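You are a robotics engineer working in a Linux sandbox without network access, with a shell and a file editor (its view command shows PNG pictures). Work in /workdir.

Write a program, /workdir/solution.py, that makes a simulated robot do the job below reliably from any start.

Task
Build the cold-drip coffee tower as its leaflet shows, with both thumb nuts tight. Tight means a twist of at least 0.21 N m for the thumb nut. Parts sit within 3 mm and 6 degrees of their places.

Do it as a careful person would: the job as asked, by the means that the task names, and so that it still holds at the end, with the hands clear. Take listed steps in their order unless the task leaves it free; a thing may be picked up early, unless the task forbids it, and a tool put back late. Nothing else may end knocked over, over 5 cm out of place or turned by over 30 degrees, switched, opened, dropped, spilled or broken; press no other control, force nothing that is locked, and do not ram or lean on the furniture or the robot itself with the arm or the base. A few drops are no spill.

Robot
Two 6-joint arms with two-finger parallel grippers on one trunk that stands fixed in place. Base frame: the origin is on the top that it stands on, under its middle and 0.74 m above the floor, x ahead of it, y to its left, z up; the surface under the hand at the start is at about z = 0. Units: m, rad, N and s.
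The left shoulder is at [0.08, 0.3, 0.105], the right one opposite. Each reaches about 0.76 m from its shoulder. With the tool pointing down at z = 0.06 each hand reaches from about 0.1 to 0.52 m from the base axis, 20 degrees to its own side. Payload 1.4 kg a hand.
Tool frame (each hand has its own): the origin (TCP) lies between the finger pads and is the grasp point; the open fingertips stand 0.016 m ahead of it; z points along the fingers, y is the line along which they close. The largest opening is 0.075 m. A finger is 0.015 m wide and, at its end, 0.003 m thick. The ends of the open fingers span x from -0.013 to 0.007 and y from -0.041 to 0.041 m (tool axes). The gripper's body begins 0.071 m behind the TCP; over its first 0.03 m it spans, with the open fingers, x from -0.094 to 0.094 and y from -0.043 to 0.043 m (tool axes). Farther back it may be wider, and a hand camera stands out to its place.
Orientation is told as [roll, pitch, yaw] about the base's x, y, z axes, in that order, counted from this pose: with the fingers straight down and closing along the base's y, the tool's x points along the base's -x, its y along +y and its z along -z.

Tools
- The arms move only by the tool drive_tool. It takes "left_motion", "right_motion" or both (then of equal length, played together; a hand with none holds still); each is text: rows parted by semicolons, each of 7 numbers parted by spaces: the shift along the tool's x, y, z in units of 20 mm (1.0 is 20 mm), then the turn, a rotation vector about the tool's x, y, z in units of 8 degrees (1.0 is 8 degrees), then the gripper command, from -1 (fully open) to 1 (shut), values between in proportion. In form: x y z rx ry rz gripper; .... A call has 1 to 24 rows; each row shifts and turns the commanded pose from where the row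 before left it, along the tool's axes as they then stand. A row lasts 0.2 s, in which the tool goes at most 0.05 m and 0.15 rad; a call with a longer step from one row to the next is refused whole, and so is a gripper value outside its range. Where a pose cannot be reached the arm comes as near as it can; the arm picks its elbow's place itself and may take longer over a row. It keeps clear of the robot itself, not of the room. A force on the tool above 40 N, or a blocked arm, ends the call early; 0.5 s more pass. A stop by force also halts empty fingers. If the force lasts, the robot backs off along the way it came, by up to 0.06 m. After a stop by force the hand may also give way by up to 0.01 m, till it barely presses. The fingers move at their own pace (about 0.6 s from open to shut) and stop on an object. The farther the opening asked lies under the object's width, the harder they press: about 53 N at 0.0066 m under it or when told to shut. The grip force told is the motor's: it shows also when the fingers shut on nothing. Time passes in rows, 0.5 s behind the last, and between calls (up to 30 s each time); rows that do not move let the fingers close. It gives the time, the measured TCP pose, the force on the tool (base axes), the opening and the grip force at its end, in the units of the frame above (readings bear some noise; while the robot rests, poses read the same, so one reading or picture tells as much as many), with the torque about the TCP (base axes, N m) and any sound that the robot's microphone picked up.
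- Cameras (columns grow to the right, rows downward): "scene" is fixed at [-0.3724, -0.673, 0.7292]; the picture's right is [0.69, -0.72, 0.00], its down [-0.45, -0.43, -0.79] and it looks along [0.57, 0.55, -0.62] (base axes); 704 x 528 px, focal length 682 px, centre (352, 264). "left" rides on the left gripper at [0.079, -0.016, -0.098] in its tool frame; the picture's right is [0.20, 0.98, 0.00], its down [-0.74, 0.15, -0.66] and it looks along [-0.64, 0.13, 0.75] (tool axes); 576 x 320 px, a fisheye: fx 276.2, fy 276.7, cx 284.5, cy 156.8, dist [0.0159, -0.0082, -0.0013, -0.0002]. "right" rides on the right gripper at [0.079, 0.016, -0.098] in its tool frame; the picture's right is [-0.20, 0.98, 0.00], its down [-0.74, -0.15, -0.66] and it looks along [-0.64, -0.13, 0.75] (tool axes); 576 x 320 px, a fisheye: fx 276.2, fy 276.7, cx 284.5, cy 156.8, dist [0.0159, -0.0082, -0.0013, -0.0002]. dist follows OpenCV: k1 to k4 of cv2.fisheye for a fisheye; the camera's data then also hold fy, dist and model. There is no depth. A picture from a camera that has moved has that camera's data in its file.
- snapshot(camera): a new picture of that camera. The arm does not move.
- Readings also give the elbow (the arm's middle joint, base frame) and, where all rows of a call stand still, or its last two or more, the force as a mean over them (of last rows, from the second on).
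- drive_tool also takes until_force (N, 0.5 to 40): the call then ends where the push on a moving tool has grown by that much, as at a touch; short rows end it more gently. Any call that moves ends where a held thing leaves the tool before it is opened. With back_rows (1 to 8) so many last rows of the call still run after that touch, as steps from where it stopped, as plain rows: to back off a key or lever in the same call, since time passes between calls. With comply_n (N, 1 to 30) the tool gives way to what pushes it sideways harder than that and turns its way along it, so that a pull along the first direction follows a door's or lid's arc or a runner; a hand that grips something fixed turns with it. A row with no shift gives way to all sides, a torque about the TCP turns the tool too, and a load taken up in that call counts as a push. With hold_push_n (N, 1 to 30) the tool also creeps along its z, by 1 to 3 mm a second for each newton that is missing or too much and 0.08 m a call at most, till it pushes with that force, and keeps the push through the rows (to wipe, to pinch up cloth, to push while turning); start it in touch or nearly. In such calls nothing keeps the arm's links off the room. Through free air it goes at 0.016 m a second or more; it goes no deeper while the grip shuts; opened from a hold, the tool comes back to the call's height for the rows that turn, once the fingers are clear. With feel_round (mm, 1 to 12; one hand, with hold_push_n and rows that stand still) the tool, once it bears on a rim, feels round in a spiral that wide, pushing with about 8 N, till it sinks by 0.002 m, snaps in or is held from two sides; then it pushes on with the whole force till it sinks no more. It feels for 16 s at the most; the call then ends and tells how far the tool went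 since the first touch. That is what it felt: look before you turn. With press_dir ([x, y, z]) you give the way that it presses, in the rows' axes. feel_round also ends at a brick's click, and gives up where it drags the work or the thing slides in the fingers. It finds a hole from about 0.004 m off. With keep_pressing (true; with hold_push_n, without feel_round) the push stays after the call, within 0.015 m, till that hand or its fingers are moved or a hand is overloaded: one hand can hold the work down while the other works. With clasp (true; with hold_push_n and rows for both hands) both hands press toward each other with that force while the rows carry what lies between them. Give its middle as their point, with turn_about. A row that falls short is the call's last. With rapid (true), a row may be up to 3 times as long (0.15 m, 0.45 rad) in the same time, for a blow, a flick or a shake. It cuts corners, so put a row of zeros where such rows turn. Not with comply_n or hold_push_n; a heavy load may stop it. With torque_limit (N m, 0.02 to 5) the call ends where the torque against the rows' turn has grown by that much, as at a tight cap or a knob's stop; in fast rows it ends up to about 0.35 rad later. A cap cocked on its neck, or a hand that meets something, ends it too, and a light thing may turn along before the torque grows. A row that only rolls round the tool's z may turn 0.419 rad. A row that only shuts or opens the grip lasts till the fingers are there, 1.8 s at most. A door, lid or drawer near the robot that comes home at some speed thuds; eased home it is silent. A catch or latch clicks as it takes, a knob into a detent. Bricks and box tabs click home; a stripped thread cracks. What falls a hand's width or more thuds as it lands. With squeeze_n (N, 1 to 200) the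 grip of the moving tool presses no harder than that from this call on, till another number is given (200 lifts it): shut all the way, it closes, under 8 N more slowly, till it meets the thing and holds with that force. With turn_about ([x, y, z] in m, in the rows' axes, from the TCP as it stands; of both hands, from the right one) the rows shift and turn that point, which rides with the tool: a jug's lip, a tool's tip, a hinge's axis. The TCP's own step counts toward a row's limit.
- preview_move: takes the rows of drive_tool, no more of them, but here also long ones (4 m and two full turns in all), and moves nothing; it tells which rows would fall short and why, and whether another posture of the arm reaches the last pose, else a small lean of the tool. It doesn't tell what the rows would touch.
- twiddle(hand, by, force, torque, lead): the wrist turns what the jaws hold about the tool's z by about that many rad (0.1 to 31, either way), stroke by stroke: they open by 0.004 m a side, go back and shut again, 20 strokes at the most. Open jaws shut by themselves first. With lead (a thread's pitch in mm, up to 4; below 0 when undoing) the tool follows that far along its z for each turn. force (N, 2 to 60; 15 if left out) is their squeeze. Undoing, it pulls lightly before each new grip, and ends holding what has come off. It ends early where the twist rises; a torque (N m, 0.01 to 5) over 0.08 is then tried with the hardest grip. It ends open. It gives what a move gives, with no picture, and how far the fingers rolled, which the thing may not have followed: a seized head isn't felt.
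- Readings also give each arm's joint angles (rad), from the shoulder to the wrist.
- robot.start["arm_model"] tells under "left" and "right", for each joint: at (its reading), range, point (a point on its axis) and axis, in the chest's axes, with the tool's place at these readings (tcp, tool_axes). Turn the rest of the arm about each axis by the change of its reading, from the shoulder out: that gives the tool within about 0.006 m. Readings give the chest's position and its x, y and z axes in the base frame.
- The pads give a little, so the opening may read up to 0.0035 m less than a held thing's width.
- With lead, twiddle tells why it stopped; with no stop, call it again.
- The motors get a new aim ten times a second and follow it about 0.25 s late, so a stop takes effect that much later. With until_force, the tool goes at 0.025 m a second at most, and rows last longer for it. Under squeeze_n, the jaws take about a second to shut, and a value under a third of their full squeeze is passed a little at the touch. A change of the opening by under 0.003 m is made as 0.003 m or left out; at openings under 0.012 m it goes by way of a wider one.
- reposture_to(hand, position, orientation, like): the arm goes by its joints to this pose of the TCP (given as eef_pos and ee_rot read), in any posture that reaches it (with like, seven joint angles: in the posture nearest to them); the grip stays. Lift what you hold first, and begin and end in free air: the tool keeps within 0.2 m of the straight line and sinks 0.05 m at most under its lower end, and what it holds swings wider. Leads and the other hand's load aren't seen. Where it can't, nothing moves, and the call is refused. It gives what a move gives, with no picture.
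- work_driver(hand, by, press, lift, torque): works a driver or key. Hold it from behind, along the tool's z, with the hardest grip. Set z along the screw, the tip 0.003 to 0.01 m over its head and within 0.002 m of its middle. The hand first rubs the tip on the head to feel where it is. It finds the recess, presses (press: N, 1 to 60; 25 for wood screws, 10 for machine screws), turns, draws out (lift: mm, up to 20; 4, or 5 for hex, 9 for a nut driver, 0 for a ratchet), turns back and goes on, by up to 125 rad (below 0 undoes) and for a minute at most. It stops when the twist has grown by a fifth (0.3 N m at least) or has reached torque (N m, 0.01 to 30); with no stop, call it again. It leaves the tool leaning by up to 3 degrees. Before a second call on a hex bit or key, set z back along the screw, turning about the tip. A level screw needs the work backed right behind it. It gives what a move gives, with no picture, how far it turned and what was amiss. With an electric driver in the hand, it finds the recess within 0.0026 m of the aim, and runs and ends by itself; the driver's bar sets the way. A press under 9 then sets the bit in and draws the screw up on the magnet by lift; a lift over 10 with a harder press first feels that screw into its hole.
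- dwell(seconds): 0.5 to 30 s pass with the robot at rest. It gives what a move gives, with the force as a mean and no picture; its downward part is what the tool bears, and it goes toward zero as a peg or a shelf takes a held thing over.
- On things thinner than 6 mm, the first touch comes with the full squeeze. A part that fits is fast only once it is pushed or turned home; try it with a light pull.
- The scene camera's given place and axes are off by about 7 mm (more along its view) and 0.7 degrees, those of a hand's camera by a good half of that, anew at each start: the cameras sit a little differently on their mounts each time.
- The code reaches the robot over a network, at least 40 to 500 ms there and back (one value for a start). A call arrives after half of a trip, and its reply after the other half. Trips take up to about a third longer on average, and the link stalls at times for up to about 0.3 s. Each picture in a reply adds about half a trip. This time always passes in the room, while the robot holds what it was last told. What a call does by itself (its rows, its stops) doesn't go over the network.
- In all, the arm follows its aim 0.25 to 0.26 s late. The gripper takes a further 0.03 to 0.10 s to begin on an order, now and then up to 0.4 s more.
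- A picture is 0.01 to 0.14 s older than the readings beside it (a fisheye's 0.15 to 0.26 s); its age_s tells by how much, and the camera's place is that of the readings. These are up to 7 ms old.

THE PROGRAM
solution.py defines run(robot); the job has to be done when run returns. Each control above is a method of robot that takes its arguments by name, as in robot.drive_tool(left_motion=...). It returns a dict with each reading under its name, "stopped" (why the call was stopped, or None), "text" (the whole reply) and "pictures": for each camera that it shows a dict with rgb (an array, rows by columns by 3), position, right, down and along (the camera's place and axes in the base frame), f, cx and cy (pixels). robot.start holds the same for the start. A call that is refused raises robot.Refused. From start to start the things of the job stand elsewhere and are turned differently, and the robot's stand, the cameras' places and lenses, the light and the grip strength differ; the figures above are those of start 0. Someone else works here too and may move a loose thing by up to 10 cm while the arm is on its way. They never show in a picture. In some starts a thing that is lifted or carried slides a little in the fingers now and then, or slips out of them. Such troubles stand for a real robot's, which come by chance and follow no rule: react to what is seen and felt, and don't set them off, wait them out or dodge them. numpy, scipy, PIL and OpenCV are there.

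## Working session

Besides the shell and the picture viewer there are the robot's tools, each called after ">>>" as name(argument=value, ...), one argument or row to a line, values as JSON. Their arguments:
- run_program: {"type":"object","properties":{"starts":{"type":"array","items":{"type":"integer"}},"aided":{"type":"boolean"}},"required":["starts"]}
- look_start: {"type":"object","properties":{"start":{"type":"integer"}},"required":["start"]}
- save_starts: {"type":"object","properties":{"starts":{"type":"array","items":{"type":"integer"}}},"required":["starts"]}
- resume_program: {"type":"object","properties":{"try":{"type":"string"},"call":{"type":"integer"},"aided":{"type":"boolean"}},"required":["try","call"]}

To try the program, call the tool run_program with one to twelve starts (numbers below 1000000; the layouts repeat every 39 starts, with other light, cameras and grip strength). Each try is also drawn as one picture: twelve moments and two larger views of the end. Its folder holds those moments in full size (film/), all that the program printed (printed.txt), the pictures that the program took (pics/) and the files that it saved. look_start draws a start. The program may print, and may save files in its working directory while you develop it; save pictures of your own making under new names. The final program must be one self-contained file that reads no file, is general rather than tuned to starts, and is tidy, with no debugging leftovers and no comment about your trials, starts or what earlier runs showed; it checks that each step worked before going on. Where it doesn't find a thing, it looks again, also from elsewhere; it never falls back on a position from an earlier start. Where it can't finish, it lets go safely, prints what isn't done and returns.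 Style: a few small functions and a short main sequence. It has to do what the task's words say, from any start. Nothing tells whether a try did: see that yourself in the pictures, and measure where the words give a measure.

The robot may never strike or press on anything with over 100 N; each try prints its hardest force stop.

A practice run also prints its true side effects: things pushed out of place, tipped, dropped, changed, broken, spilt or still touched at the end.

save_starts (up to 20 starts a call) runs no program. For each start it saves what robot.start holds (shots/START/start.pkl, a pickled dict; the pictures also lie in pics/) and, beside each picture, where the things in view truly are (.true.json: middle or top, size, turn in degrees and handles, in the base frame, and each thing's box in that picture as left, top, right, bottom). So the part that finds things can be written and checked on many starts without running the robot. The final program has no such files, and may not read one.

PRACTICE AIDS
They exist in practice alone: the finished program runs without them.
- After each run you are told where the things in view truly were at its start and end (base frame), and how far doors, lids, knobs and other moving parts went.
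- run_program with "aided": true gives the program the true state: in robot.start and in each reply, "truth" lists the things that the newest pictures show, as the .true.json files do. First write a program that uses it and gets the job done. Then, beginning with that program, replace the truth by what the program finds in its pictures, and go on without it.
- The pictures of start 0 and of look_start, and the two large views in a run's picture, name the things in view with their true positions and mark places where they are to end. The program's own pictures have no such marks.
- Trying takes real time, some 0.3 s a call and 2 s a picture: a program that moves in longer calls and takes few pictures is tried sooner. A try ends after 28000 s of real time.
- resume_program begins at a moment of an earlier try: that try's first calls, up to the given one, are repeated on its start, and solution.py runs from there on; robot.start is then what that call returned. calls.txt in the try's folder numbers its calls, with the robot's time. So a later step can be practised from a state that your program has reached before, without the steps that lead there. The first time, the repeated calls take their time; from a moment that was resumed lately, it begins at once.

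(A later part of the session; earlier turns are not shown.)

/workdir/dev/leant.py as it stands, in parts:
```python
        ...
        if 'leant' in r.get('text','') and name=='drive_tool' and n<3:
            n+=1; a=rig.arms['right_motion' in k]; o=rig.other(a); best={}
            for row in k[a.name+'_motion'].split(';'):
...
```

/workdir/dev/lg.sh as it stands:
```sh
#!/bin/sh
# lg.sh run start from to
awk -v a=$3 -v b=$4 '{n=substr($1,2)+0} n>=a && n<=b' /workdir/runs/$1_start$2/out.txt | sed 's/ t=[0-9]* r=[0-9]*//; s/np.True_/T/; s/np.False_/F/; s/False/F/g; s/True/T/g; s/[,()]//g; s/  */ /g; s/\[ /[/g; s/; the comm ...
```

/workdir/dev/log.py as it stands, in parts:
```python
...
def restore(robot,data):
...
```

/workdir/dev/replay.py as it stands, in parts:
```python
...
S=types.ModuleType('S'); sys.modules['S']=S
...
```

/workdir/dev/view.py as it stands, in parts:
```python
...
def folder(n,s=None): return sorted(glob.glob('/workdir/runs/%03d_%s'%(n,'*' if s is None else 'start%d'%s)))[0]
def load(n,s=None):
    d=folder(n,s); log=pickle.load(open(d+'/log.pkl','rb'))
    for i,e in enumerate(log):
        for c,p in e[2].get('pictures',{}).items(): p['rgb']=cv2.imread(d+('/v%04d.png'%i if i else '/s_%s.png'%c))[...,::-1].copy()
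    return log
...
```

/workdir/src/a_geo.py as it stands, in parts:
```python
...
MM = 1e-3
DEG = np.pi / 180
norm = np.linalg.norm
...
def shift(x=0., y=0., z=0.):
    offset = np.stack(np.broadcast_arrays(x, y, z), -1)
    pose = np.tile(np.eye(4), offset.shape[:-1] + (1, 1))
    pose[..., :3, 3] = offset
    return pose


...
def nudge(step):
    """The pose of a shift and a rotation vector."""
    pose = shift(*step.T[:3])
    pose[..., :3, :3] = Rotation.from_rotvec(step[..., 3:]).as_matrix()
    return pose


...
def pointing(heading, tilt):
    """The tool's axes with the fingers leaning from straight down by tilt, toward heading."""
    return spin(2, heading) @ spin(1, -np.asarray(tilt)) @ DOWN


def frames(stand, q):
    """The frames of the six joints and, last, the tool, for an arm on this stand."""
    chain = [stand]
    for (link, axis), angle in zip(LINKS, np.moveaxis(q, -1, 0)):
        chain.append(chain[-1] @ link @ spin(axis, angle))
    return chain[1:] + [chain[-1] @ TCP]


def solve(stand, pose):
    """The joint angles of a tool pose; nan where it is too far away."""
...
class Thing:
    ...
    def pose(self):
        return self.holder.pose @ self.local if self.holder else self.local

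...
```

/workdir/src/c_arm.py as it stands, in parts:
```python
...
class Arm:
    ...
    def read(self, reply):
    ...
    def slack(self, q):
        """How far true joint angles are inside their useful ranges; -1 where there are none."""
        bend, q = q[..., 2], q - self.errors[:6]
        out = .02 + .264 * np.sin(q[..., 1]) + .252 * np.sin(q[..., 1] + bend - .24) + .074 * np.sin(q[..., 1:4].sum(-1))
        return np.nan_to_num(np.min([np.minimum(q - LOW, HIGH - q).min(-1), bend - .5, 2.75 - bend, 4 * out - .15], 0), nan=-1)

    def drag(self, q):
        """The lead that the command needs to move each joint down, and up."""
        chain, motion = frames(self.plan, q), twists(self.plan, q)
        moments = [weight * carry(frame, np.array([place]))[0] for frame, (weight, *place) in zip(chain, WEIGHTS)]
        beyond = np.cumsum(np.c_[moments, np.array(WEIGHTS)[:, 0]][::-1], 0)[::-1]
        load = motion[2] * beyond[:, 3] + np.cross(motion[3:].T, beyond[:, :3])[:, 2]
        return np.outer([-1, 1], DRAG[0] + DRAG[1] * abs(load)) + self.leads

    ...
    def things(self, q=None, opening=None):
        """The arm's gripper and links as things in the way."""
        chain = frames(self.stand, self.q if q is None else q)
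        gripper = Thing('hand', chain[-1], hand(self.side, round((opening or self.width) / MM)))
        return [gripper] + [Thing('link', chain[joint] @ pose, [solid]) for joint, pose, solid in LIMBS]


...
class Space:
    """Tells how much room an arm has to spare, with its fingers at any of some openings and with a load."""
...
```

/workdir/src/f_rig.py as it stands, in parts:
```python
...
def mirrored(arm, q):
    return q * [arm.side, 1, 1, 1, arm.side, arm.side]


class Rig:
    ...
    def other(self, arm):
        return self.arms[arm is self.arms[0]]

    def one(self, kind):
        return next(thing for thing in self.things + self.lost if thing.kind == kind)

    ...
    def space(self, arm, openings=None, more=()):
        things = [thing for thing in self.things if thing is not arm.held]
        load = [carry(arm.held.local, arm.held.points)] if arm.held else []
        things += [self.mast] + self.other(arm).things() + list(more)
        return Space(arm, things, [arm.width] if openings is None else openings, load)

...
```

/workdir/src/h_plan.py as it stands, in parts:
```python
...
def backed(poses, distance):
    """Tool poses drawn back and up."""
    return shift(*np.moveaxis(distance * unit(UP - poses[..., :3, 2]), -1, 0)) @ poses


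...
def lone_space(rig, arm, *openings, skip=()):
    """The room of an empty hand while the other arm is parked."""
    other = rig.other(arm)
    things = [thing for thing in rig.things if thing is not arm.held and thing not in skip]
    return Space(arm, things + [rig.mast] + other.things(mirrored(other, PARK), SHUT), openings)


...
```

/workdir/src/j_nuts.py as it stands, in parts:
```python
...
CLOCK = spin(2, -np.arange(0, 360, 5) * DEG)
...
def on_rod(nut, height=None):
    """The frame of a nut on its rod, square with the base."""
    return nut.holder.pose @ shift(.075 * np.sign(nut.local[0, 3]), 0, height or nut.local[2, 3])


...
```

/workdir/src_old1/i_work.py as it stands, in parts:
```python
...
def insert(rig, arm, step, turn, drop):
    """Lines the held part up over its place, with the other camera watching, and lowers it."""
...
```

View /tmp/m.png

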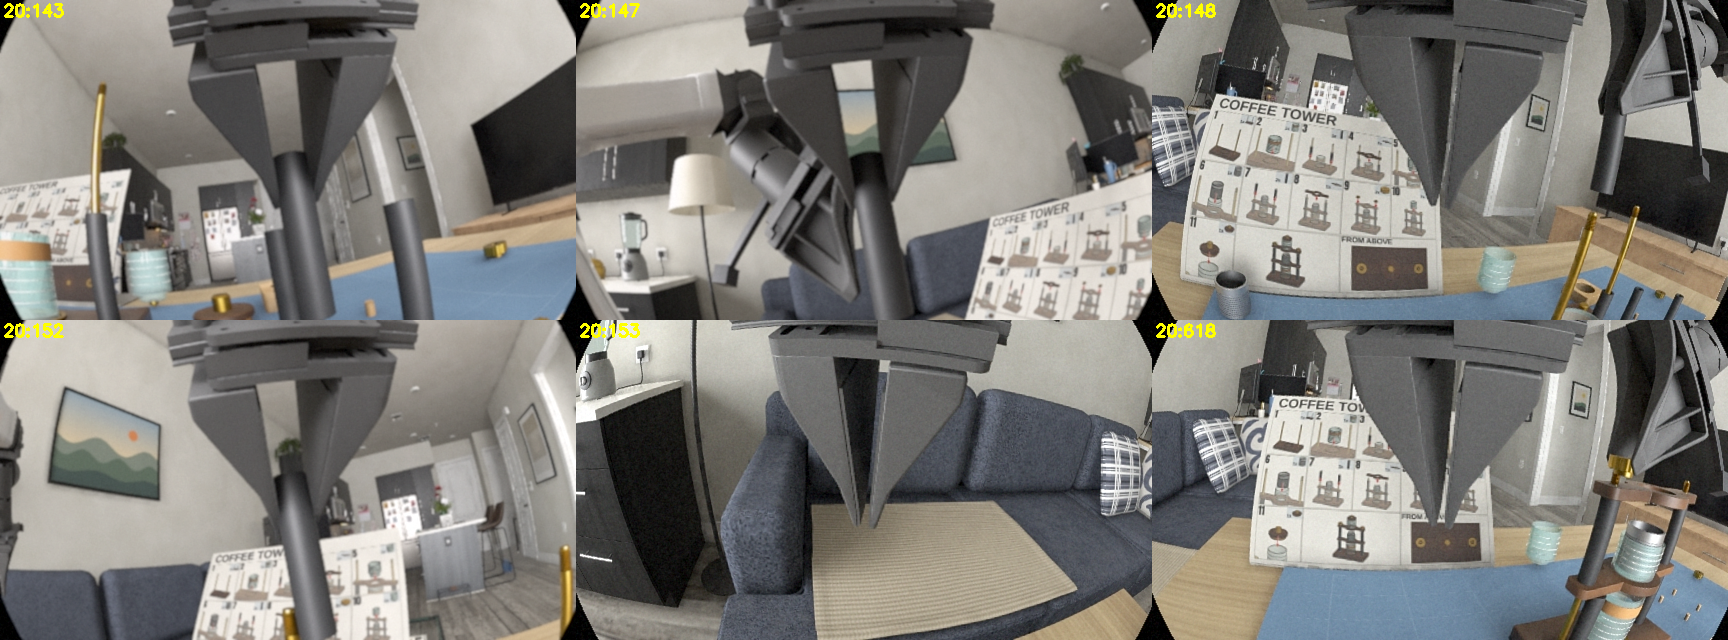

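```bash
cd /workdir; for s in 22 4; do echo == $s; grep 'TAKE\|PRINT\|LOSE\|SWEEP\|INSPECTED\|SET DOWN\|ENTERED False\|   #' runs/017_start$s/out.txt | sed 's/ r=[0-9]*//; s/np.[a-z]*64//g' | cut -c1-120 | uniq -f2 | awk '!/TAKE/ || NR<200' ; done
```

```text
== 22
[44 t=66] TAKE carafe left cost 1.7 at [-0.31    0.8517 36.4226] t 25
[77 t=157] TAKE tube right cost 2.6 at [ 5.507   2.0044 66.6294] t 65
[114 t=229] TAKE tube left cost 2.6 at [ 0.      5.8605 66.6294] t 65
[194 t=353]  ENTERED False
[194 t=353] SET DOWN
[203 t=374] PRINT Setback at the tube: the tube did not go in. 
[203 t=374] TAKE tube left cost 2.7 at [ 2.0044  5.507  66.6294] t 65
[280 t=479]  ENTERED False
[280 t=479] SET DOWN
[289 t=499] PRINT Setback at the tube: the tube did not go in. 
[289 t=499] TAKE tube left cost 2.7 at [ 5.507  -2.0044 66.6294] t 65
[322 t=551] TAKE shelf left cost 4.5 at [-8.6733 28.1324 19.6179] t 35
[359 t=615] TAKE grounds left cost 1.2 at [-0.8517  0.31   43.5774] t 25
[397 t=675] TAKE strainer left cost 2.0 at [-4.366   0.     47.5622] t 30
[434 t=734] TAKE tube left cost 2.2 at [-4.9497  0.     68.5355] t 45
[474 t=810] TAKE tube right cost 2.0 at [ 1.9767 -3.4238 69.6228] t 50
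[513 t=882] TAKE shelf left cost 2.2 at [-49.8061   0.      19.0177] t 40
[561 t=980]  INSPECTED nut err[ 4.5 -2.1  0.3] tilt 0.0/0
[569 t=1002]  INSPECTED nut err[ 4.4 -3.4 -0.1] tilt 0.0/0
[569 t=1002] TAKE nut right cost 2.9 at [ 1.2492  7.0846 20.0177] t 40
[616 t=1073]    # drive_tool ['heard: thud']
[619 t=1075] LOSE nut 16.01120399025499 ((92), (0.04985995012181262)) err[ 74.7  72.6 220.4] tilt 7.2/0
[619 t=1075] PRINT Setback at the nut: the nut is not where it was. 
[679 t=1236]  INSPECTED nut err[7.8 1.2 0. ] tilt 0.0/0
[679 t=1236] TAKE nut right cost 3.4 at [ 6.7601 -2.4605 20.0177] t 40
[715 t=1306] PRINT Setback at the nut: the nut does not sit right. 
[715 t=1306] TAKE nut right cost 2.3 at [ 5.9584 -4.9997 16.364 ] t 45
[717 t=1312] LOSE nut 8.802910749163708 ((98), (0.13996361563545365)) err[ 3.5 33.2 -2.5] tilt 21.0/172
[717 t=1312] PRINT Setback at the nut: the nut is not where it was. 
[769 t=1432] PRINT Setback at the nut: the nut is not in sight. 
[1048 t=2182]  INSPECTED nut err[8.7 0.8 1.9] tilt 54.8/0
[1048 t=2182] LOSE nut 0 ((57), (0.7829108194090374)) err[ 8.8  1.1 -0.4] tilt 1.8/0
[1048 t=2182] PRINT Setback at the nut: no way to take the nut. 
[1048 t=2182] PRINT Giving up: too many setbacks at the nut. 
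[1051 t=2225] PRINT Not done: nut, nut, flask, lid. 
== 4
[44 t=66] TAKE carafe right cost 1.4 at [ 0.75  -0.433 36.5  ] t 30
[50 t=115] LOSE carafe 15.88816052035053 ((85), (0.05139799349561839)) err[15.4 74.5  1. ] tilt 0.2/0
[50 t=115] PRINT Setback at the carafe: the carafe is not where it was. 
[107 t=249] TAKE carafe right cost 1.7 at [-0.1422  0.8067 36.5736] t 35
[141 t=337] TAKE tube right cost 2.2 at [ 4.3413  0.     69.2606] t 55
[181 t=413] TAKE tube right cost 2.8 at [ 3.8934 -0.6865 69.6228] t 50
[215 t=481] TAKE shelf right cost 4.2 at [ 13.4266 -26.1989  19.6179] t 35
[258 t=566] TAKE grounds right cost 1.2 at [ 0.6943  0.5826 43.5774] t 25
[295 t=631] TAKE strainer right cost 3.7 at [ 3.1538  5.4626 45.1959] t 55
[337 t=704] TAKE tube right cost 2.2 at [-4.0034  2.3114 74.9535] t 40
[376 t=774] TAKE tube right cost 2.5 at [-4.2866 -2.4749 68.5355] t 45
[449 t=877]  ENTERED False
[449 t=877] SET DOWN
[458 t=898] PRINT Setback at the tube: the tube did not go in. 
[458 t=898] TAKE tube right cost 2.4 at [-4.6512 -1.6929 68.5355] t 45
[499 t=959] TAKE shelf right cost 4.6 at [-53.7782   0.      18.364 ] t 45
[600 t=1114]  INSPECTED nut err[-3.3  0.2  0.3] tilt 0.0/0
[608 t=1132]  INSPECTED nut err[-2.7 -1.  -0. ] tilt 0.0/0
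[608 t=1132] TAKE nut right cost 3.0 at [ 3.2775 -5.6767 20.6179] t 35
[638 t=1183]  SWEEP 100 right t 45
[793 t=1552] TAKE nut right cost 1.9 at [-0.342  -0.9397 23.    ] t 0
[807 t=1579] SET DOWN
[815 t=1596] TAKE nut right cost 4.7 at [-7.0846  1.2492 20.0177] t 40
[829 t=1624]    # drive_tool ['stopped in row 6 (right hand): the held thing left the tool; the commanded pose is now th
[830 t=1625] PRINT Setback at the nut: stopped in row 6 (right hand): the held thing left the tool; the commanded pose i
[830 t=1625] LOSE nut 0 ((148), (0.5039560887558164)) err[-8.1  2.  34.9] tilt 0.6/0
[890 t=1773]  INSPECTED nut err[-2.8 -1.3  0.2] tilt 0.0/0
[890 t=1773] TAKE nut right cost 3.2 at [-7.0846  1.2492 20.0177] t 40
[929 t=1841]  SWEEP 75 right t 40
[1119 t=2271] TAKE flask right cost 7.6 at [-0.0594  0.3368 47.0603] t 110
[1132 t=2292] SET DOWN
[1139 t=2303] PRINT Setback at the flask: the flask did not go in. 
[1139 t=2303] TAKE flask right cost 2.8 at [-0. -0. 47.] t 90
[1175 t=2358] TAKE lid right cost 3.3 at [ 2.4184 -6.6446 32.6569] t 45
[1228 t=2487] PRINT The tower is built. 
```

```bash
cd /workdir; cat > dev/entries.py <<'E'
import sys,re,pickle,glob,numpy as np
sys.path.insert(0,'/workdir/dev')
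run=sys.argv[1]
for s in sys.argv[2:]:
    d='/workdir/runs/%s_start%s'%(run,s); log=pickle.load(open(d+'/log.pkl','rb')); lines=open(d+'/out.txt').read().split('\n'); out=[]
    for i,l in enumerate(lines):
        m=re.match(r'\[(\d+) .*\]  ENTER (\w+)',l)
        if not m: continue
        j=next((j for j in range(i,len(lines)) if 'ENTERED' in lines[j] or 'PRINT' in lines[j]),None)
        if j is None: continue
        looks=[x for x in lines[i:j] if ' look ' in x]
        if not looks: continue
        n=int(re.match(r'\[(\d+)',looks[0]).group(1)); name,k,r,_=log[n]; p=r['pictures'][k['camera']]; other='left' if k['camera']=='right' else 'right'
        tcp=np.array([e[2] for e in log[:n] if other+'_eef_pos' in e[2]][-1][other+'_eef_pos']); v=tcp-p['position']
        out.append('%s%s %s%d d%.0f a%.0f'%(m.group(2)[:4],other[0].upper(),'' if 'True' in lines[j] else 'FAIL',(len(looks)+2)//4,np.linalg.norm(v)*100,np.degrees(np.arccos(v@p['along']/np.linalg.norm(v)))))
    print(s,' | '.join(out))
E
python3 dev/entries.py 017 1 2 3 4 6 16 20 22 24
```

```text
1 caraL 1 d80 a141 | tubeR 1 d36 a162 | tubeR 1 d23 a50 | shelL 1 d30 a36 | grouL 1 d27 a40 | straL 1 d31 a15 | tubeR 1 d35 a163 | tubeL 1 d30 a34 | shelL 1 d30 a16 | nutR FAIL4 d35 a154 | nutR 3 d35 a153 | nutR 1 d36 a152
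2 caraR 1 d69 a135 | tubeL 1 d26 a41 | tubeL 1 d30 a51 | shelR 1 d23 a42 | grouL 1 d22 a50 | straL 1 d28 a33 | tubeR 1 d26 a36 | tubeR 1 d31 a8 | shelR 1 d30 a47 | nutL 1 d42 a150 | nutR 1 d30 a34 | flasR 1 d24 a39 | lidR 1 d30 a20
3 caraL 1 d28 a34 | tubeL 1 d24 a45 | tubeL 1 d25 a35 | shelL 2 d30 a43 | grouL 1 d25 a45 | straL 1 d23 a43 | tubeL 1 d29 a40 | tubeL 1 d30 a33 | shelL 1 d30 a17 | nutL 1 d27 a12 | nutL 2 d30 a42 | flasL 1 d23 a46 | lidL 1 d30 a13
4 caraR 1 d27 a9 | tubeR 1 d30 a40 | tubeR 1 d29 a42 | shelR 1 d31 a14 | grouR 1 d28 a40 | straR 1 d24 a46 | tubeR 1 d30 a32 | tubeR FAIL4 d31 a16 | tubeR 1 d32 a46 | shelR 4 d27 a41 | nutR 1 d27 a43 | nutR 1 d31 a21 | flasR 1 d27 a10 | lidR 1 d26 a33
6 caraL 1 d79 a135 | tubeL 2 d31 a40 | tubeL 1 d23 a58 | shelL 1 d29 a29 | grouL 1 d27 a41 | straL 1 d30 a42 | tubeL 1 d29 a35 | tubeL 1 d31 a47 | shelL 1 d30 a17 | nutL 1 d30 a21 | nutL 1 d25 a44 | flasR 1 d24 a47 | lidL 2 d26 a32
16 caraL 1 d72 a142 | tubeR 2 d22 a32 | tubeR 1 d25 a43 | shelR 2 d45 a146 | grouL 1 d24 a34 | straL 1 d22 a36 | tubeL 1 d25 a50 | tubeR 2 d25 a22 | shelR 1 d43 a149 | nutR 1 d20 a43
20 caraL 1 d27 a32 | tubeR 1 d31 a41 | tubeR FAIL0 d23 a39 | tubeR 1 d39 a146 | shelL 2 d26 a42 | grouL 1 d22 a40 | straL 1 d26 a52 | tubeL 1 d29 a46 | tubeL 2 d27 a30 | shelL 1 d27 a47 | nutR 2 d24 a41 | nutR 1 d23 a41 | nutL 1 d30 a7 | flasL 1 d28 a31 | lidL 3 d29 a39
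22 caraL 1 d28 a31 | tubeR 1 d43 a156 | tubeL FAIL4 d29 a22 | tubeL FAIL4 d28 a36 | tubeL 1 d24 a53 | shelL 1 d29 a43 | grouL 1 d66 a143 | straL 1 d29 a44 | tubeL 1 d26 a53 | tubeR 1 d28 a26 | shelL 1 d28 a44 | nutR 2 d43 a149 | nutR 1 d43 a148
24 caraR 1 d26 a45 | tubeR 1 d23 a49 | tubeR 1 d26 a32 | shelR 2 d31 a32 | grouR 1 d29 a45 | straR 1 d30 a37 | tubeR 1 d31 a48 | tubeR 1 d30 a38 | shelR 1 d27 a50 | nutR 1 d27 a37 | nutR 1 d30 a30
```

```bash
cd /workdir; f() { dev/lg.sh 017 $1 $2 $3 220 | sed 's/ yaw [-0-9./]*$//; s/ MISS.*//; s/ tilt / t/g'; }; f 22 125 194 | head -28; echo; f 22 300 322 | head -12; echo; f 4 388 425
```

```text
[128] creep 4 miss [[2.4 -1.1 0.8]]
[129] look l tube 113/0.77 err[5.6 -2. -0.2] t0.0/0
[130] grip l 0.0 -> 16.0 58.3
[131] slide miss [-0.6 0.9 -2.8] F [0.0 0.1 -2.9]
[132] look l tube 75/0.72 err[5.5 -2.2 -0.4] t0.8/1
[132] held off plan [-0.3 -0.0 0.6 0.2 -2.1 -0.3]
[132] ENTER tube drop 0.0
[138] look lr tube 123/0.60 err[6.5 0.9 0.1] t8.7/8 | at [73.8 -2.9 239.7] lean [2. -0.6] | base 124/0.52 err[8. 0.7 0.6] t7.6/8
[139] slide miss [-1.2 0.4 -0. ] F [0.7 -1.7 4.4]
[141] creep 2 miss [[0.8 -0.2 -0.4]]
[143] look lr tube 90/0.51 err[7.7 0.6 -0.5] t7.9/7 | at [74.9 0.7 221.4] lean [0.4 -0.3] | base 126/0.49 err[7.9 0.7 0.6] t7.6/8
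[145] creep 2 miss [[-0.2 -0.1 0.2]]
[147] look lr tube 96/0.52 err[7.7 0.9 0.2] t8.0/7 | at [75.1 -0.1 222.2] lean [0.1 -0.4] | base 126/0.49 err[7.9 0.7 0.6] t7.6/8
[148] slide miss [-3.4 1.7 11.3] F [1.5 0.7 6.1]
[150] look lr tube 106/0.57 err[7. 0.5 -0.4] t8.9/8 | at [75.6 -0.4 218.9] lean [-1.6 -1.1] | base 125/0.63 err[7.3 0.8 0.4] t7.9/8
[151] slide miss [-0.3 -0.7 -0.3] F [-2.2 1.7 -4.5]
[153] look lr tube 97/0.47 err[6.2 0.2 0.1] t7.9/7 | at [75.8 -0.1 230.4] lean [-0. 0.1] | base 126/0.61 err[7.4 0.8 0.4] t8.0/8
[154] slide miss [0.4 -0.2 0.4] F [2.6 -1.5 4.0]
[156] creep 2 miss [[0.2 0.4 -0.3]]
[158] look lr tube 84/0.47 err[7.7 0.9 -0.5] t8.1/7 | at [74.7 0. 221.7] lean [0.4 0.1] | base 126/0.62 err[7.5 0.9 0.4] t8.1/8
[158] creep 0 miss [[0.1 0.3 -0.3]]
[160] look lr tube 85/0.47 err[7.7 0.9 -0.5] t8.2/7 | at [74.7 0. 221.8] lean [0.6 0. ] | base 126/0.64 err[7.5 1. 0.4] t8.1/8
[161] slide miss [-3. 1.8 11.3] F [1.9 -0.8 7.2]
[163] look lr tube 93/0.46 err[7.8 0.5 -0.3] t9.1/8 | at [75.6 -0.4 219.1] lean [-1.3 -1. ] | base 128/0.63 err[7.3 1. 0.3] t8.1/8
[164] slide miss [-0.2 -0.5 -0.6] F [-1.9 1.1 -4.1]
[166] look lr tube 101/0.45 err[6.1 0.7 -0.2] t8.2/7 | at [75.7 0.6 230.2] lean [-0.2 -0.1] | base 126/0.62 err[7. 1.1 0.2] t8.2/8
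[167] slide miss [0.8 0.3 -0.3] F [1.6 -1.8 4.3]
[168] creep 1 miss [[0.5 0.4 0.4]]

[300] slide miss [-1.3 1. -4.3] F [-0.5 1.0 -3.5]
[301] look l tube 79/0.66 err[5.2 -1.3 -0.5] t0.7/1
[301] held off plan [-0.7 -0.0 -0.3 0.1 0.0 -0.2]
[301] ENTER tube drop 0.0
[306] look lr tube 109/0.64 err[6.7 -0.6 0.1] t8.4/8 | at [79.6 -0. 239.4] lean [-0.9 -0.8] | base 194/0.63 err[7.2 -0.4 0.7] t7.7/8
[307] slide miss [-0.8 -0.1 0.2] F [1.2 -1.1 3.6]
[308] creep 1 miss [[-0.1 0.4 0.2]]
[310] look lr tube 95/0.61 err[6.8 -0.6 0.3] t7.4/7 | at [74.4 -0.2 222.3] lean [0.1 0.4] | base 190/0.65 err[7.1 -0.2 0.7] t7.7/8
[310] creep 0 miss [[-0.0 0.6 0.3]]
[312] look lr tube 94/0.61 err[6.8 -0.5 0.3] t7.4/7 | at [74.4 -0.1 222.3] lean [0.2 0.4] | base 190/0.66 err[7.1 -0. 0.6] t7.7/8
[313] slide miss [1. 0.2 -0.4] F [0.5 -1.4 3.8]
[315] look lr tube 91/0.60 err[6.5 -1.1 0.9] t7.9/8 | at [74.8 1.6 206.7] lean [-0.1 -0.1] | base 183/0.66 err[6.3 0.2 0.5] t7.8/8

[392] look rl tube 116/0.58 err[0.9 0.2 -0.7] t0.8/1 | at [77.3 1.2 239.6] lean [-0.6 -0.5] | base 65/0.72 err[-2.3 0.2 0.2] t0.0/0
[393] slide miss [0.2 0.3 -2.8] F [6.9 1.9 5.4]
[393] creep 0 miss [[-0.2 0.1 -0.8]]
[395] look rl tube 112/0.62 err[2.1 1.5 -0.5] t0.6/2 | at [75.9 0.8 220.8] lean [0.4 0.4] | base 67/0.72 err[-2.5 0.2 0.2] t0.0/0
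[396] creep 1 miss [[0.2 0.0 -0.6]]
[398] look rl tube 112/0.64 err[2.6 1.3 -0.9] t0.8/2 | at [75.5 0.3 221.3] lean [0.6 0.6] | base 68/0.72 err[-2.6 0.2 0.2] t0.0/0
[399] slide miss [0.2 0.6 10.3] F [4.7 1.1 7.7]
[401] look rl tube 114/0.70 err[2.8 0.7 -0.4] t1.1/1 | at [75.5 0.6 218. ] lean [-1. -0.8] | base 69/0.68 err[-2.4 -0.3 0.2] t0.2/1
[402] slide miss [-2.1 -0.8 -0.2] F [-6.5 -2.1 -7.1]
[404] look rl tube 117/0.65 err[2.8 0.3 -0.1] t0.2/0 | at [75.5 1.5 231.1] lean [0.3 -0.1] | base 75/0.69 err[-3. -0.1 0.2] t0.1/0
[405] slide miss [-0.4 0.2 -1.4] F [5.6 0.0 4.8]
[405] creep 0 miss [[-0.6 0.2 0.6]]
[407] look rl tube 122/0.57 err[3.2 0.4 0.5] t0.9/0 | at [74.2 -0.4 222.7] lean [0.8 0.5] | base 74/0.70 err[-3.2 -0.1 0.2] t0.1/0
[411] creep 4 miss [[0.6 0.1 -3.5]]
[413] look rl tube 121/0.66 err[2.9 0.6 -0.5] t0.7/0 | at [75.8 0.4 218.6] lean [0.6 0.4] | base 65/0.70 err[-3.2 -0.2 0.2] t0.2/0
[414] slide miss [0.3 0.3 10.9] F [5.5 -0.8 6.1]
[416] look rl tube 137/0.71 err[2.7 1. 0.1] t0.8/2 | at [75.7 0.7 218.3] lean [-0.6 -0.7] | base 63/0.67 err[-2.7 -0.2 0.2] t0.3/0
[417] slide miss [-1.1 -0.3 -1. ] F [-5.8 -2.1 -7.6]
[419] look rl tube 137/0.65 err[3.5 0.7 -0.4] t0.2/1 | at [75.2 0.4 230.9] lean [-0. -0.] | base 76/0.71 err[-3.7 -0.4 0.1] t0.2/0
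[420] slide miss [0.9 0.5 1.3] F [6.3 0.8 5.8]
[421] creep 1 miss [[-0.1 0.0 -1.5]]
[423] look rl tube 138/0.66 err[3.3 0.4 0.1] t0.6/1 | at [74.8 0.1 220.4] lean [0.5 0.2] | base 73/0.69 err[-3.8 -0.5 0.2] t0.3/0
[424] creep 1 miss [[-0.6 0.2 0.5]]
```

```bash
cd /workdir; export OMP_NUM_THREADS=1 OPENBLAS_NUM_THREADS=1; cat > /tmp/t.py <<'E'
import sys; sys.path.insert(0,'/workdir/dev')
from replay import *
rig,parts=S.restore(None,pickle.load(open(folder(17,16)+'/ck_10.pkl','rb')))
for a in rig.arms:
    print(a.name,a.q,a.pose[:3,3],a.width,a.opening,'slack',a.slack(a.q),'room',rig.space(a)(a.q),'park',rig.space(a)(S.mirrored(a,S.PARK)))
    for t in rig.things+[rig.mast]+rig.other(a).things():
        r=S.Space(a,[t],[a.width])(a.q)
        if r<.015: print('   ',t.kind,r)
print(rig.one('base').pose)
E
python3 /tmp/t.py; dev/lg.sh 017 16 540 600 170 | grep -v 'creep' | head -40
```

```text
left [ 0.2985 -0.6299  1.9134  1.2956  0.4852  0.4406] [0.2354 0.2914 0.2353] 0.0034 0.004 slack 0.16513735179951383 room 0.025 park 0.025
right [ 0.9892  0.6134  0.4502  1.4625 -0.5524 -0.6309] [0.2664 0.1244 0.2788] 0.0472 0.0476 slack -0.04981725207920201 room -1.0 park 0.025
    board -1.0
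    leaflet -1.0
    base -1.0
    shelf -1.0
    shelf -1.0
    flask -1.0
    carafe -1.0
    grounds -1.0
    lid -1.0
    strainer -1.0
    tube -1.0
    tube -1.0
    tube -1.0
    tube -1.0
    nut -1.0
    nut -1.0
    mast -1.0
    hand -1.0
    link -1.0
    link -1.0
    link -1.0
    link -1.0
    link -1.0
[[-0.8446  0.5354  0.0017  0.1949]
 [-0.5354 -0.8446  0.0001  0.1075]
 [ 0.0015 -0.0008  1.      0.0123]
 [ 0.      0.      0.      1.    ]]
[540] grip r 29.0 -> 29.3 0.1
[541] slide miss [1.2 -0.6 1.5] F [1.1 -5.3 -6.5]
[543] look lr shelf 209/0.73 err[5.7 -2.7 1. ] tilt 0.3/0 yaw 33.2/36.0 | at [-0.5 -0.4 195. ] lean [-0. -0.2] yaw -0.0 | base 26/0.48 err[4.5 -3.5 1.5] tilt 0.1/0 yaw -1
[543] DONE mount shelf setbacks 3 err[5.7 -2.7 1. ] tilt 0.3/0 yaw 33.2/36.0 [-0.5 -0.4 195. ]
[543] CHECKPOINT 9 cpu 196 MB 327
[543] INSPECT nut err[-10.5 -4.3 1.7] tilt 0.2/0
[544] grip r 4.0 -> 4.7 0.1
[552] INSPECTED nut err[41.1 16. -2.3] tilt 107.4/0
[552] INSPECT nut err[-0.1 -13.1 1.2] tilt 0.2/0
[560] INSPECTED nut err[0.2 -13.1 0.8] tilt 0.0/0
[560] TAKE nut right cost 3.6 at [7.3091 -2.6603 19.364 ] t 45
[561] grip r 47.6 -> 47.3 0.0
[563] look r nut 46/0.77 err[0.1 -13.1 0.7] tilt 0.3/0
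[565] look r nut 78/0.72 err[0.1 -13.2 1. ] tilt 0.8/0
[566] slide miss [-0.2 0.1 0.4] F [-0.7 1.7 3.1]
[567] look r nut 79/0.68 err[-0. -13.3 1.1] tilt 1.0/0
[568] slide miss [-2.4 0.6 -1.1] F [0.9 -1.5 3.1]
[570] look r nut 0/0.00 err[-0. -13.3 1.1] tilt 1.0/0
[571] grip r 0.0 -> 26.3 58.1
[572] slide miss [-2.9 -1.6 -4. ] F [-0.9 -0.8 -3.8]
[573] look r nut 109/0.54 err[1. -12.6 0.9] tilt 6.5/1
[573] held off plan [-0.7 -0.2 1.5 0.1 5.3 0.0]
[573] ENTER nut drop 0.0
[577] look rl nut 195/0.55 err[7.2 -4.6 1.8] tilt 3.3/5 | at [-73.3 0.4 238. ] lean [0.8 3.2] | base 29/0.31 err[4.1 -3.3 1.6] tilt 0.2/0 yaw -146.7/36.0
[578] slide miss [0.4 -1.6 -2.9] F [-3.8 -6.5 -6.8]
[584] look rl nut 174/0.62 err[7.9 -4.8 1.5] tilt 0.2/2 | at [-74.9 0.9 222.8] lean [0.1 -0.2] | base 29/0.42 err[4.3 -3.2 1.5] tilt 0.2/0 yaw -146.7/36.0
[590] look rl nut 158/0.59 err[7.1 -5.4 1.2] tilt 0.9/1 | at [-74.8 -0.8 218.5] lean [-0.7 -0.3] | base 14/0.66 err[4.4 -3.1 1.5] tilt 0.3/0 yaw -146.8/36.0
[591] slide miss [-0.8 1.2 1.7] F [5.4 7.3 5.6]
[593] look rl nut 153/0.57 err[7.3 -5. 1.1] tilt 0.7/0 | at [-75.6 -0.3 213.1] lean [-0.1 -0.7] | base 10/0.57 err[5. -2.6 1.5] tilt 0.0/0 yaw -146.9/36.0
[593] ENTERED T
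[593] RELEASE off [-0.3 0.6 0.1 -0.1 -0.6 0.4]
[594] grip r 47.6 -> 47.2 0.1
[595] slide miss [2.5 1.4 -5.7] F [-2.2 -1.4 -2.3]
[597] look lr nut 196/0.57 err[7.1 -5. 2.4] tilt 1.0/0 | at [-75.5 0.1 213.2] lean [-0.7 -0.6] | base 19/0.44 err[4.1 -1.4 1.8] tilt 0.1/0 yaw -147.6/36.0
[597] DONE mount nut setbacks 0 err[7.1 -5. 2.4] tilt 1.0/0 [-75.5 0.1 213.2]
[597] CHECKPOINT 10 cpu 210 MB 327
[597] SWEEP 80 left t 50
[598] PRINT Setback at the nut: no clear way for the right arm. 
[598] RECOVER 1
[598] SWEEP 80 left t 50
```

```bash
cd /workdir; export OMP_NUM_THREADS=1 OPENBLAS_NUM_THREADS=1; cat > /tmp/t.py <<'E'
import sys; sys.path.insert(0,'/workdir/dev')
from replay import *
rig,parts=S.restore(None,pickle.load(open(folder(17,24)+'/ck_12.pkl','rb')))
nut=parts[-1][1]; print(nut.pose, nut.local, rig.one('base').pose, rig.one('leaflet').pose[:3,3])
arm=rig.arms[1]; MM=1e-3; DEG=S.DEG
space=S.lone_space(rig,arm,S.NUT,S.NUT+.014,skip=[nut])
for tilt in range(35,75,10):
    tools=S.CLOCK@S.shift(z=.0135)@S.pointing(0,tilt*DEG)@S.shift(MM,0,-.01)
    for nm,p in (('at',S.on_rod(nut)@tools),('seat',S.on_rod(nut,S.SEATED)@tools),('back',S.backed(S.on_rod(nut)@tools,.025))):
        q=S.solve(arm.stand,p); ok=arm.slack(q)>0
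        print(tilt,nm,' '.join('%d:%.0f/%.1f'%(i*5,100*arm.slack(q[i]),1e3*space(q[i])) for i in np.flatnonzero(ok)[::2]))
E
python3 /tmp/t.py; dev/lg.sh 017 24 660 690 190 | grep -v 'creep' | tail -12
```

```text
[[-0.9914  0.1287  0.0257  0.5315]
 [-0.1287 -0.9917  0.0003 -0.1886]
 [ 0.0256 -0.003   0.9997  0.2215]
 [ 0.      0.      0.      1.    ]] [[-0.9384  0.3456 -0.0007  0.0751]
 [-0.3455 -0.9384 -0.0019  0.0002]
 [-0.0014 -0.0016  1.      0.2134]
 [ 0.      0.      0.      1.    ]] [[ 0.9747  0.2218  0.0269  0.4525]
 [-0.2219  0.9751  0.002  -0.1726]
 [-0.0258 -0.0079  0.9996  0.0101]
 [ 0.      0.      0.      1.    ]] [0.6147 0.1527 0.0012]
35 at 
35 seat 320:5/1.6 330:11/1.6 340:10/1.6 350:1/1.6
35 back 
45 at 0:43/4.0 10:27/8.6 290:5/8.6 300:32/8.6 310:47/8.6 320:54/8.6 330:58/8.6 340:57/6.8 350:53/4.0
45 seat 0:50/-4.4 10:35/1.2 20:7/1.2 295:31/1.2 305:47/1.2 315:57/1.2 325:63/1.2 335:64/1.2 345:61/-4.6 355:55/-4.6
45 back 0:28/24.3 10:2/24.3 305:24/24.2 315:38/24.3 325:45/24.3 335:47/24.3 345:44/24.3 355:35/24.3
55 at 0:80/-9.2 10:67/8.5 20:46/8.5 30:6/8.5 285:40/8.5 295:63/8.5 305:78/8.5 315:87/8.5 325:92/8.5 335:93/8.5 345:91/-8.1 355:85/-10.7
55 seat 0:85/-9.9 10:72/1.1 20:51/1.1 30:18/1.1 280:30/1.2 290:58/1.1 300:76/1.1 310:88/1.1 320:94/1.1 330:97/1.1 340:97/-0.7 350:93/-10.8
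55 back 0:72/-0.0 10:56/13.0 20:30/23.5 285:22/23.4 295:52/23.4 305:69/23.5 315:79/23.5 325:85/23.5 335:86/17.7 345:84/0.3 355:77/-0.2
65 at 0:99/-11.2 10:81/7.0 20:65/8.7 30:46/8.7 270:5/8.7 280:52/8.7 290:65/8.7 300:82/8.7 310:101/8.7 320:107/8.7 330:104/8.7 340:105/-6.0 350:109/-11.8
65 seat 0:99/-10.6 10:81/1.3 20:65/1.3 30:50/1.3 270:12/1.4 280:52/1.4 290:65/1.4 300:82/1.3 310:101/1.3 320:103/1.3 330:101/1.3 340:101/-5.7 350:105/-11.6
65 back 0:98/-11.6 10:79/9.8 20:63/22.8 30:29/22.8 280:43/22.8 290:63/22.8 300:80/22.8 310:99/22.8 320:112/22.8 330:109/22.9 340:109/1.3 350:111/-11.6
[686] RECOVER 7
[686] SWEEP -5 right t 55
[686] PRINT Setback at the nut: no room to turn the nut. 
[686] RECOVER 8
[686] SWEEP -5 right t 65
[686] PRINT Setback at the nut: no room to turn the nut. 
[686] RECOVER 9
[686] SWEEP -5 left t 45
[686] PRINT Setback at the nut: no room to turn the nut. 
[686] PRINT Giving up: too many setbacks at the nut. 
[689] grip r 4.0 -> 4.6 0.1
[690] PRINT Not done: nut flask lid. 
```

```bash
cd /workdir; for s in 20 4 3; do grep CHECKPOINT runs/017_start$s/out.txt | sed 's/\] CHECKPOINT.*cpu / c=/; s/ MB.*//; s/\[//' | tr '\n' ';'; echo; done; free -m; nproc
```

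```text
44 t=57 r=677 c=115;88 t=163 r=855 c=122;130 t=245 r=1013 c=132;230 t=447 r=1441 c=181;275 t=537 r=1629 c=191;378 t=747 r=1958 c=214;415 t=813 r=2086 c=228;454 t=875 r=2191 c=233;507 t=947 r=2350 c=241;547 t=1012 r=2487 c=247;727 t=1360 r=3169 c=305;966 t=1837 r=4668 c=316;1019 t=1935 r=4869 c=340;1199 t=2292 r=6064 c=346;1239 t=2356 r=6179 c=350;1301 t=2444 r=6329 c=365;
44 t=66 r=703 c=121;141 t=337 r=1109 c=149;181 t=413 r=1259 c=156;215 t=481 r=1397 c=162;258 t=566 r=1575 c=168;295 t=631 r=1693 c=174;337 t=704 r=1832 c=183;376 t=774 r=1968 c=190;499 t=959 r=2381 c=204;590 t=1087 r=2702 c=214;638 t=1183 r=2910 c=228;793 t=1552 r=4130 c=237;929 t=1841 r=4597 c=271;1119 t=2271 r=5683 c=280;1175 t=2358 r=5830 c=286;1211 t=2423 r=5933 c=293;
44 t=53 r=680 c=121;89 t=167 r=856 c=130;130 t=234 r=988 c=137;165 t=290 r=1100 c=145;224 t=367 r=1244 c=151;266 t=421 r=1375 c=158;312 t=484 r=1509 c=164;355 t=545 r=1662 c=171;394 t=599 r=1794 c=178;434 t=655 r=1932 c=184;484 t=761 r=2114 c=206;645 t=1084 r=3459 c=214;699 t=1153 r=3625 c=232;888 t=1531 r=4933 c=239;928 t=1595 r=5038 c=244;965 t=1655 r=5142 c=251;
               total        used        free      shared  buff/cache   available
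Mem:            3984         379        3419          13         433        3605
Swap:              0           0           0
2
```

```bash
cd /workdir; export OMP_NUM_THREADS=1 OPENBLAS_NUM_THREADS=1; cat > /tmp/t.py <<'E'
import sys; sys.path.insert(0,'/workdir/dev')
from replay import *
d=folder(17,20); log=pickle.load(open(d+'/log.pkl','rb'))
data=pickle.load(open(d+'/ck_9.pkl','rb')); rig,parts=S.restore(None,data); T={a:S.frames(a.plan,a.aim)[-1] for a in rig.arms}
a=rig.arms[1]; print('leads',a.leads*1e3, 'err',a.errors[:6])
for i,(name,k,r,_) in enumerate(log[data[2]+1:621],data[2]+1):
    if name=='drive_tool' and 'right_motion' in k:
        for row in k['right_motion'].split(';'): T[a]=T[a]@S.nudge(np.array(row.split()[:6],float)*np.repeat([.02,8*S.DEG],3))
        a.aim=S.solve(a.plan,T[a]); a.read(r)
        if i>580: print(i,len(k['right_motion'].split(';')),'q',a.reading.round(3),'lead',((a.aim-a.reading)*1e3).round(0),'drag',(a.drag(a.q)[1]*1e3).round(0),'p',(a.pose[:3,3]*1e3).round(0))
E
python3 /tmp/t.py
```

```text
leads [[ -1.0658  -3.064  -19.5203  14.5686 -16.8826  -1.1499]
 [ -4.0329  11.5996 -13.9014  12.3719  -4.9249  -2.5397]] err [-0.0142  0.0038 -0.0065  0.0002 -0.0211 -0.0487]
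581 6 q [ 1.253 -0.279  2.344  1.267  0.07  -2.016] lead [ 12. -30. -36.  38. -13.   7.] drag [ 3. 21.  2. 24.  7. 12.] p [ 158. -159.   59.]
583 24 q [ 1.18   0.309  0.993  1.05  -0.346 -0.438] lead [ -4.  16. -50.  -9. -36.  50.] drag [ 3. 33.  4. 29.  8. 12.] p [200. 140. 282.]
584 15 q [ 1.147  0.565  0.766  0.95  -0.195 -0.095] lead [  9.  14. -22.  25.  -4.   3.] drag [ 3. 38.  4. 30.  8. 12.] p [259. 198. 251.]
588 6 q [ 1.127  0.523  0.853  0.876 -0.186 -0.092] lead [ -5. -35. -14.  -4.  -9.  14.] drag [ 3. 37.  5. 30.  8. 12.] p [268. 195. 251.]
589 2 q [ 1.125  0.539  0.851  0.868 -0.183 -0.092] lead [ -5.   8. -12. -11.  -9.  14.] drag [ 3. 38.  5. 30.  8. 12.] p [271. 198. 245.]
590 2 q [ 1.124  0.531  0.854  0.862 -0.184 -0.091] lead [ -4. -42. -15. -11.  -9.  13.] drag [ 3. 37.  5. 30.  8. 12.] p [272. 198. 248.]
593 2 q [ 1.123  0.531  0.852  0.862 -0.186 -0.092] lead [ -3. -43. -11. -15.  -6.  14.] drag [ 3. 37.  5. 30.  8. 12.] p [272. 198. 249.]
594 2 q [ 1.124  0.528  0.858  0.855 -0.183 -0.091] lead [ -4. -40. -12. -14. -10.  14.] drag [ 3. 37.  5. 30.  8. 12.] p [272. 198. 250.]
597 8 q [ 1.122  0.469  0.996  0.742 -0.195 -0.089] lead [ -5. -42.   7. -19. -30.  22.] drag [ 3. 37.  5. 30.  8. 12.] p [271. 198. 244.]
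600 6 q [ 1.121  0.492  0.919  0.822 -0.192 -0.091] lead [ -3.  20. -59.  35.  -8.  25.] drag [ 3. 37.  5. 30.  8. 12.] p [271. 194. 250.]
603 5 q [ 1.12   0.475  0.964  0.763 -0.202 -0.089] lead [ -5. -34. -23.  -0. -28.  25.] drag [ 3. 37.  5. 30.  8. 12.] p [271. 198. 251.]
604 2 q [ 1.118  0.474  0.969  0.759 -0.207 -0.089] lead [ -5. -33. -19.  -2. -24.  28.] drag [ 3. 37.  5. 30.  8. 12.] p [271. 198. 250.]
605 2 q [ 1.118  0.474  0.969  0.759 -0.207 -0.087] lead [ -6. -33. -13.  -7. -24.  31.] drag [ 3. 37.  5. 30.  8. 12.] p [271. 198. 250.]
606 2 q [ 1.114  0.474  0.977  0.752 -0.207 -0.088] lead [ -5. -34. -14.  -6. -24.  32.] drag [ 3. 37.  5. 30.  8. 12.] p [273. 198. 248.]
607 2 q [ 1.112  0.474  0.977  0.752 -0.215 -0.082] lead [ -3. -35. -14.  -7. -22.  32.] drag [ 3. 37.  5. 30.  8. 12.] p [273. 198. 248.]
610 2 q [ 1.112  0.473  0.978  0.753 -0.215 -0.079] lead [ -3. -34. -14.  -8. -26.  30.] drag [ 3. 37.  5. 30.  8. 12.] p [273. 198. 248.]
611 2 q [ 1.113  0.471  0.984  0.745 -0.217 -0.087] lead [ -4. -32. -20.  -5. -30.   5.] drag [ 3. 37.  5. 30.  8. 12.] p [273. 198. 248.]
612 2 q [ 1.113  0.474  0.979  0.748 -0.219 -0.085] lead [ -4. -36. -15.  -8. -28.  29.] drag [ 3. 37.  5. 30.  8. 12.] p [273. 199. 248.]
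613 2 q [ 1.112  0.472  0.983  0.744 -0.222 -0.091] lead [ -3. -37. -16.  -4. -26.   9.] drag [ 3. 37.  5. 30.  8. 12.] p [273. 198. 248.]
616 5 q [ 1.143  0.464  1.017  0.721 -0.206 -0.089] lead [  7. -39.  -5. -10.   3.  31.] drag [ 3. 37.  5. 30.  8. 12.] p [262. 203. 242.]
619 1 q [ 1.143  0.459  1.027  0.706 -0.197 -0.09 ] lead [  7. -34. -15.   5.  -6.  32.] drag [ 3. 37.  5. 30.  8. 12.] p [264. 204. 243.]
620 6 q [ 1.125  0.426  0.901  0.873 -0.208 -0.097] lead [ -6. -13. -53.  39. -29.   5.] drag [ 3. 36.  5. 30.  8. 12.] p [258. 179. 283.]
```

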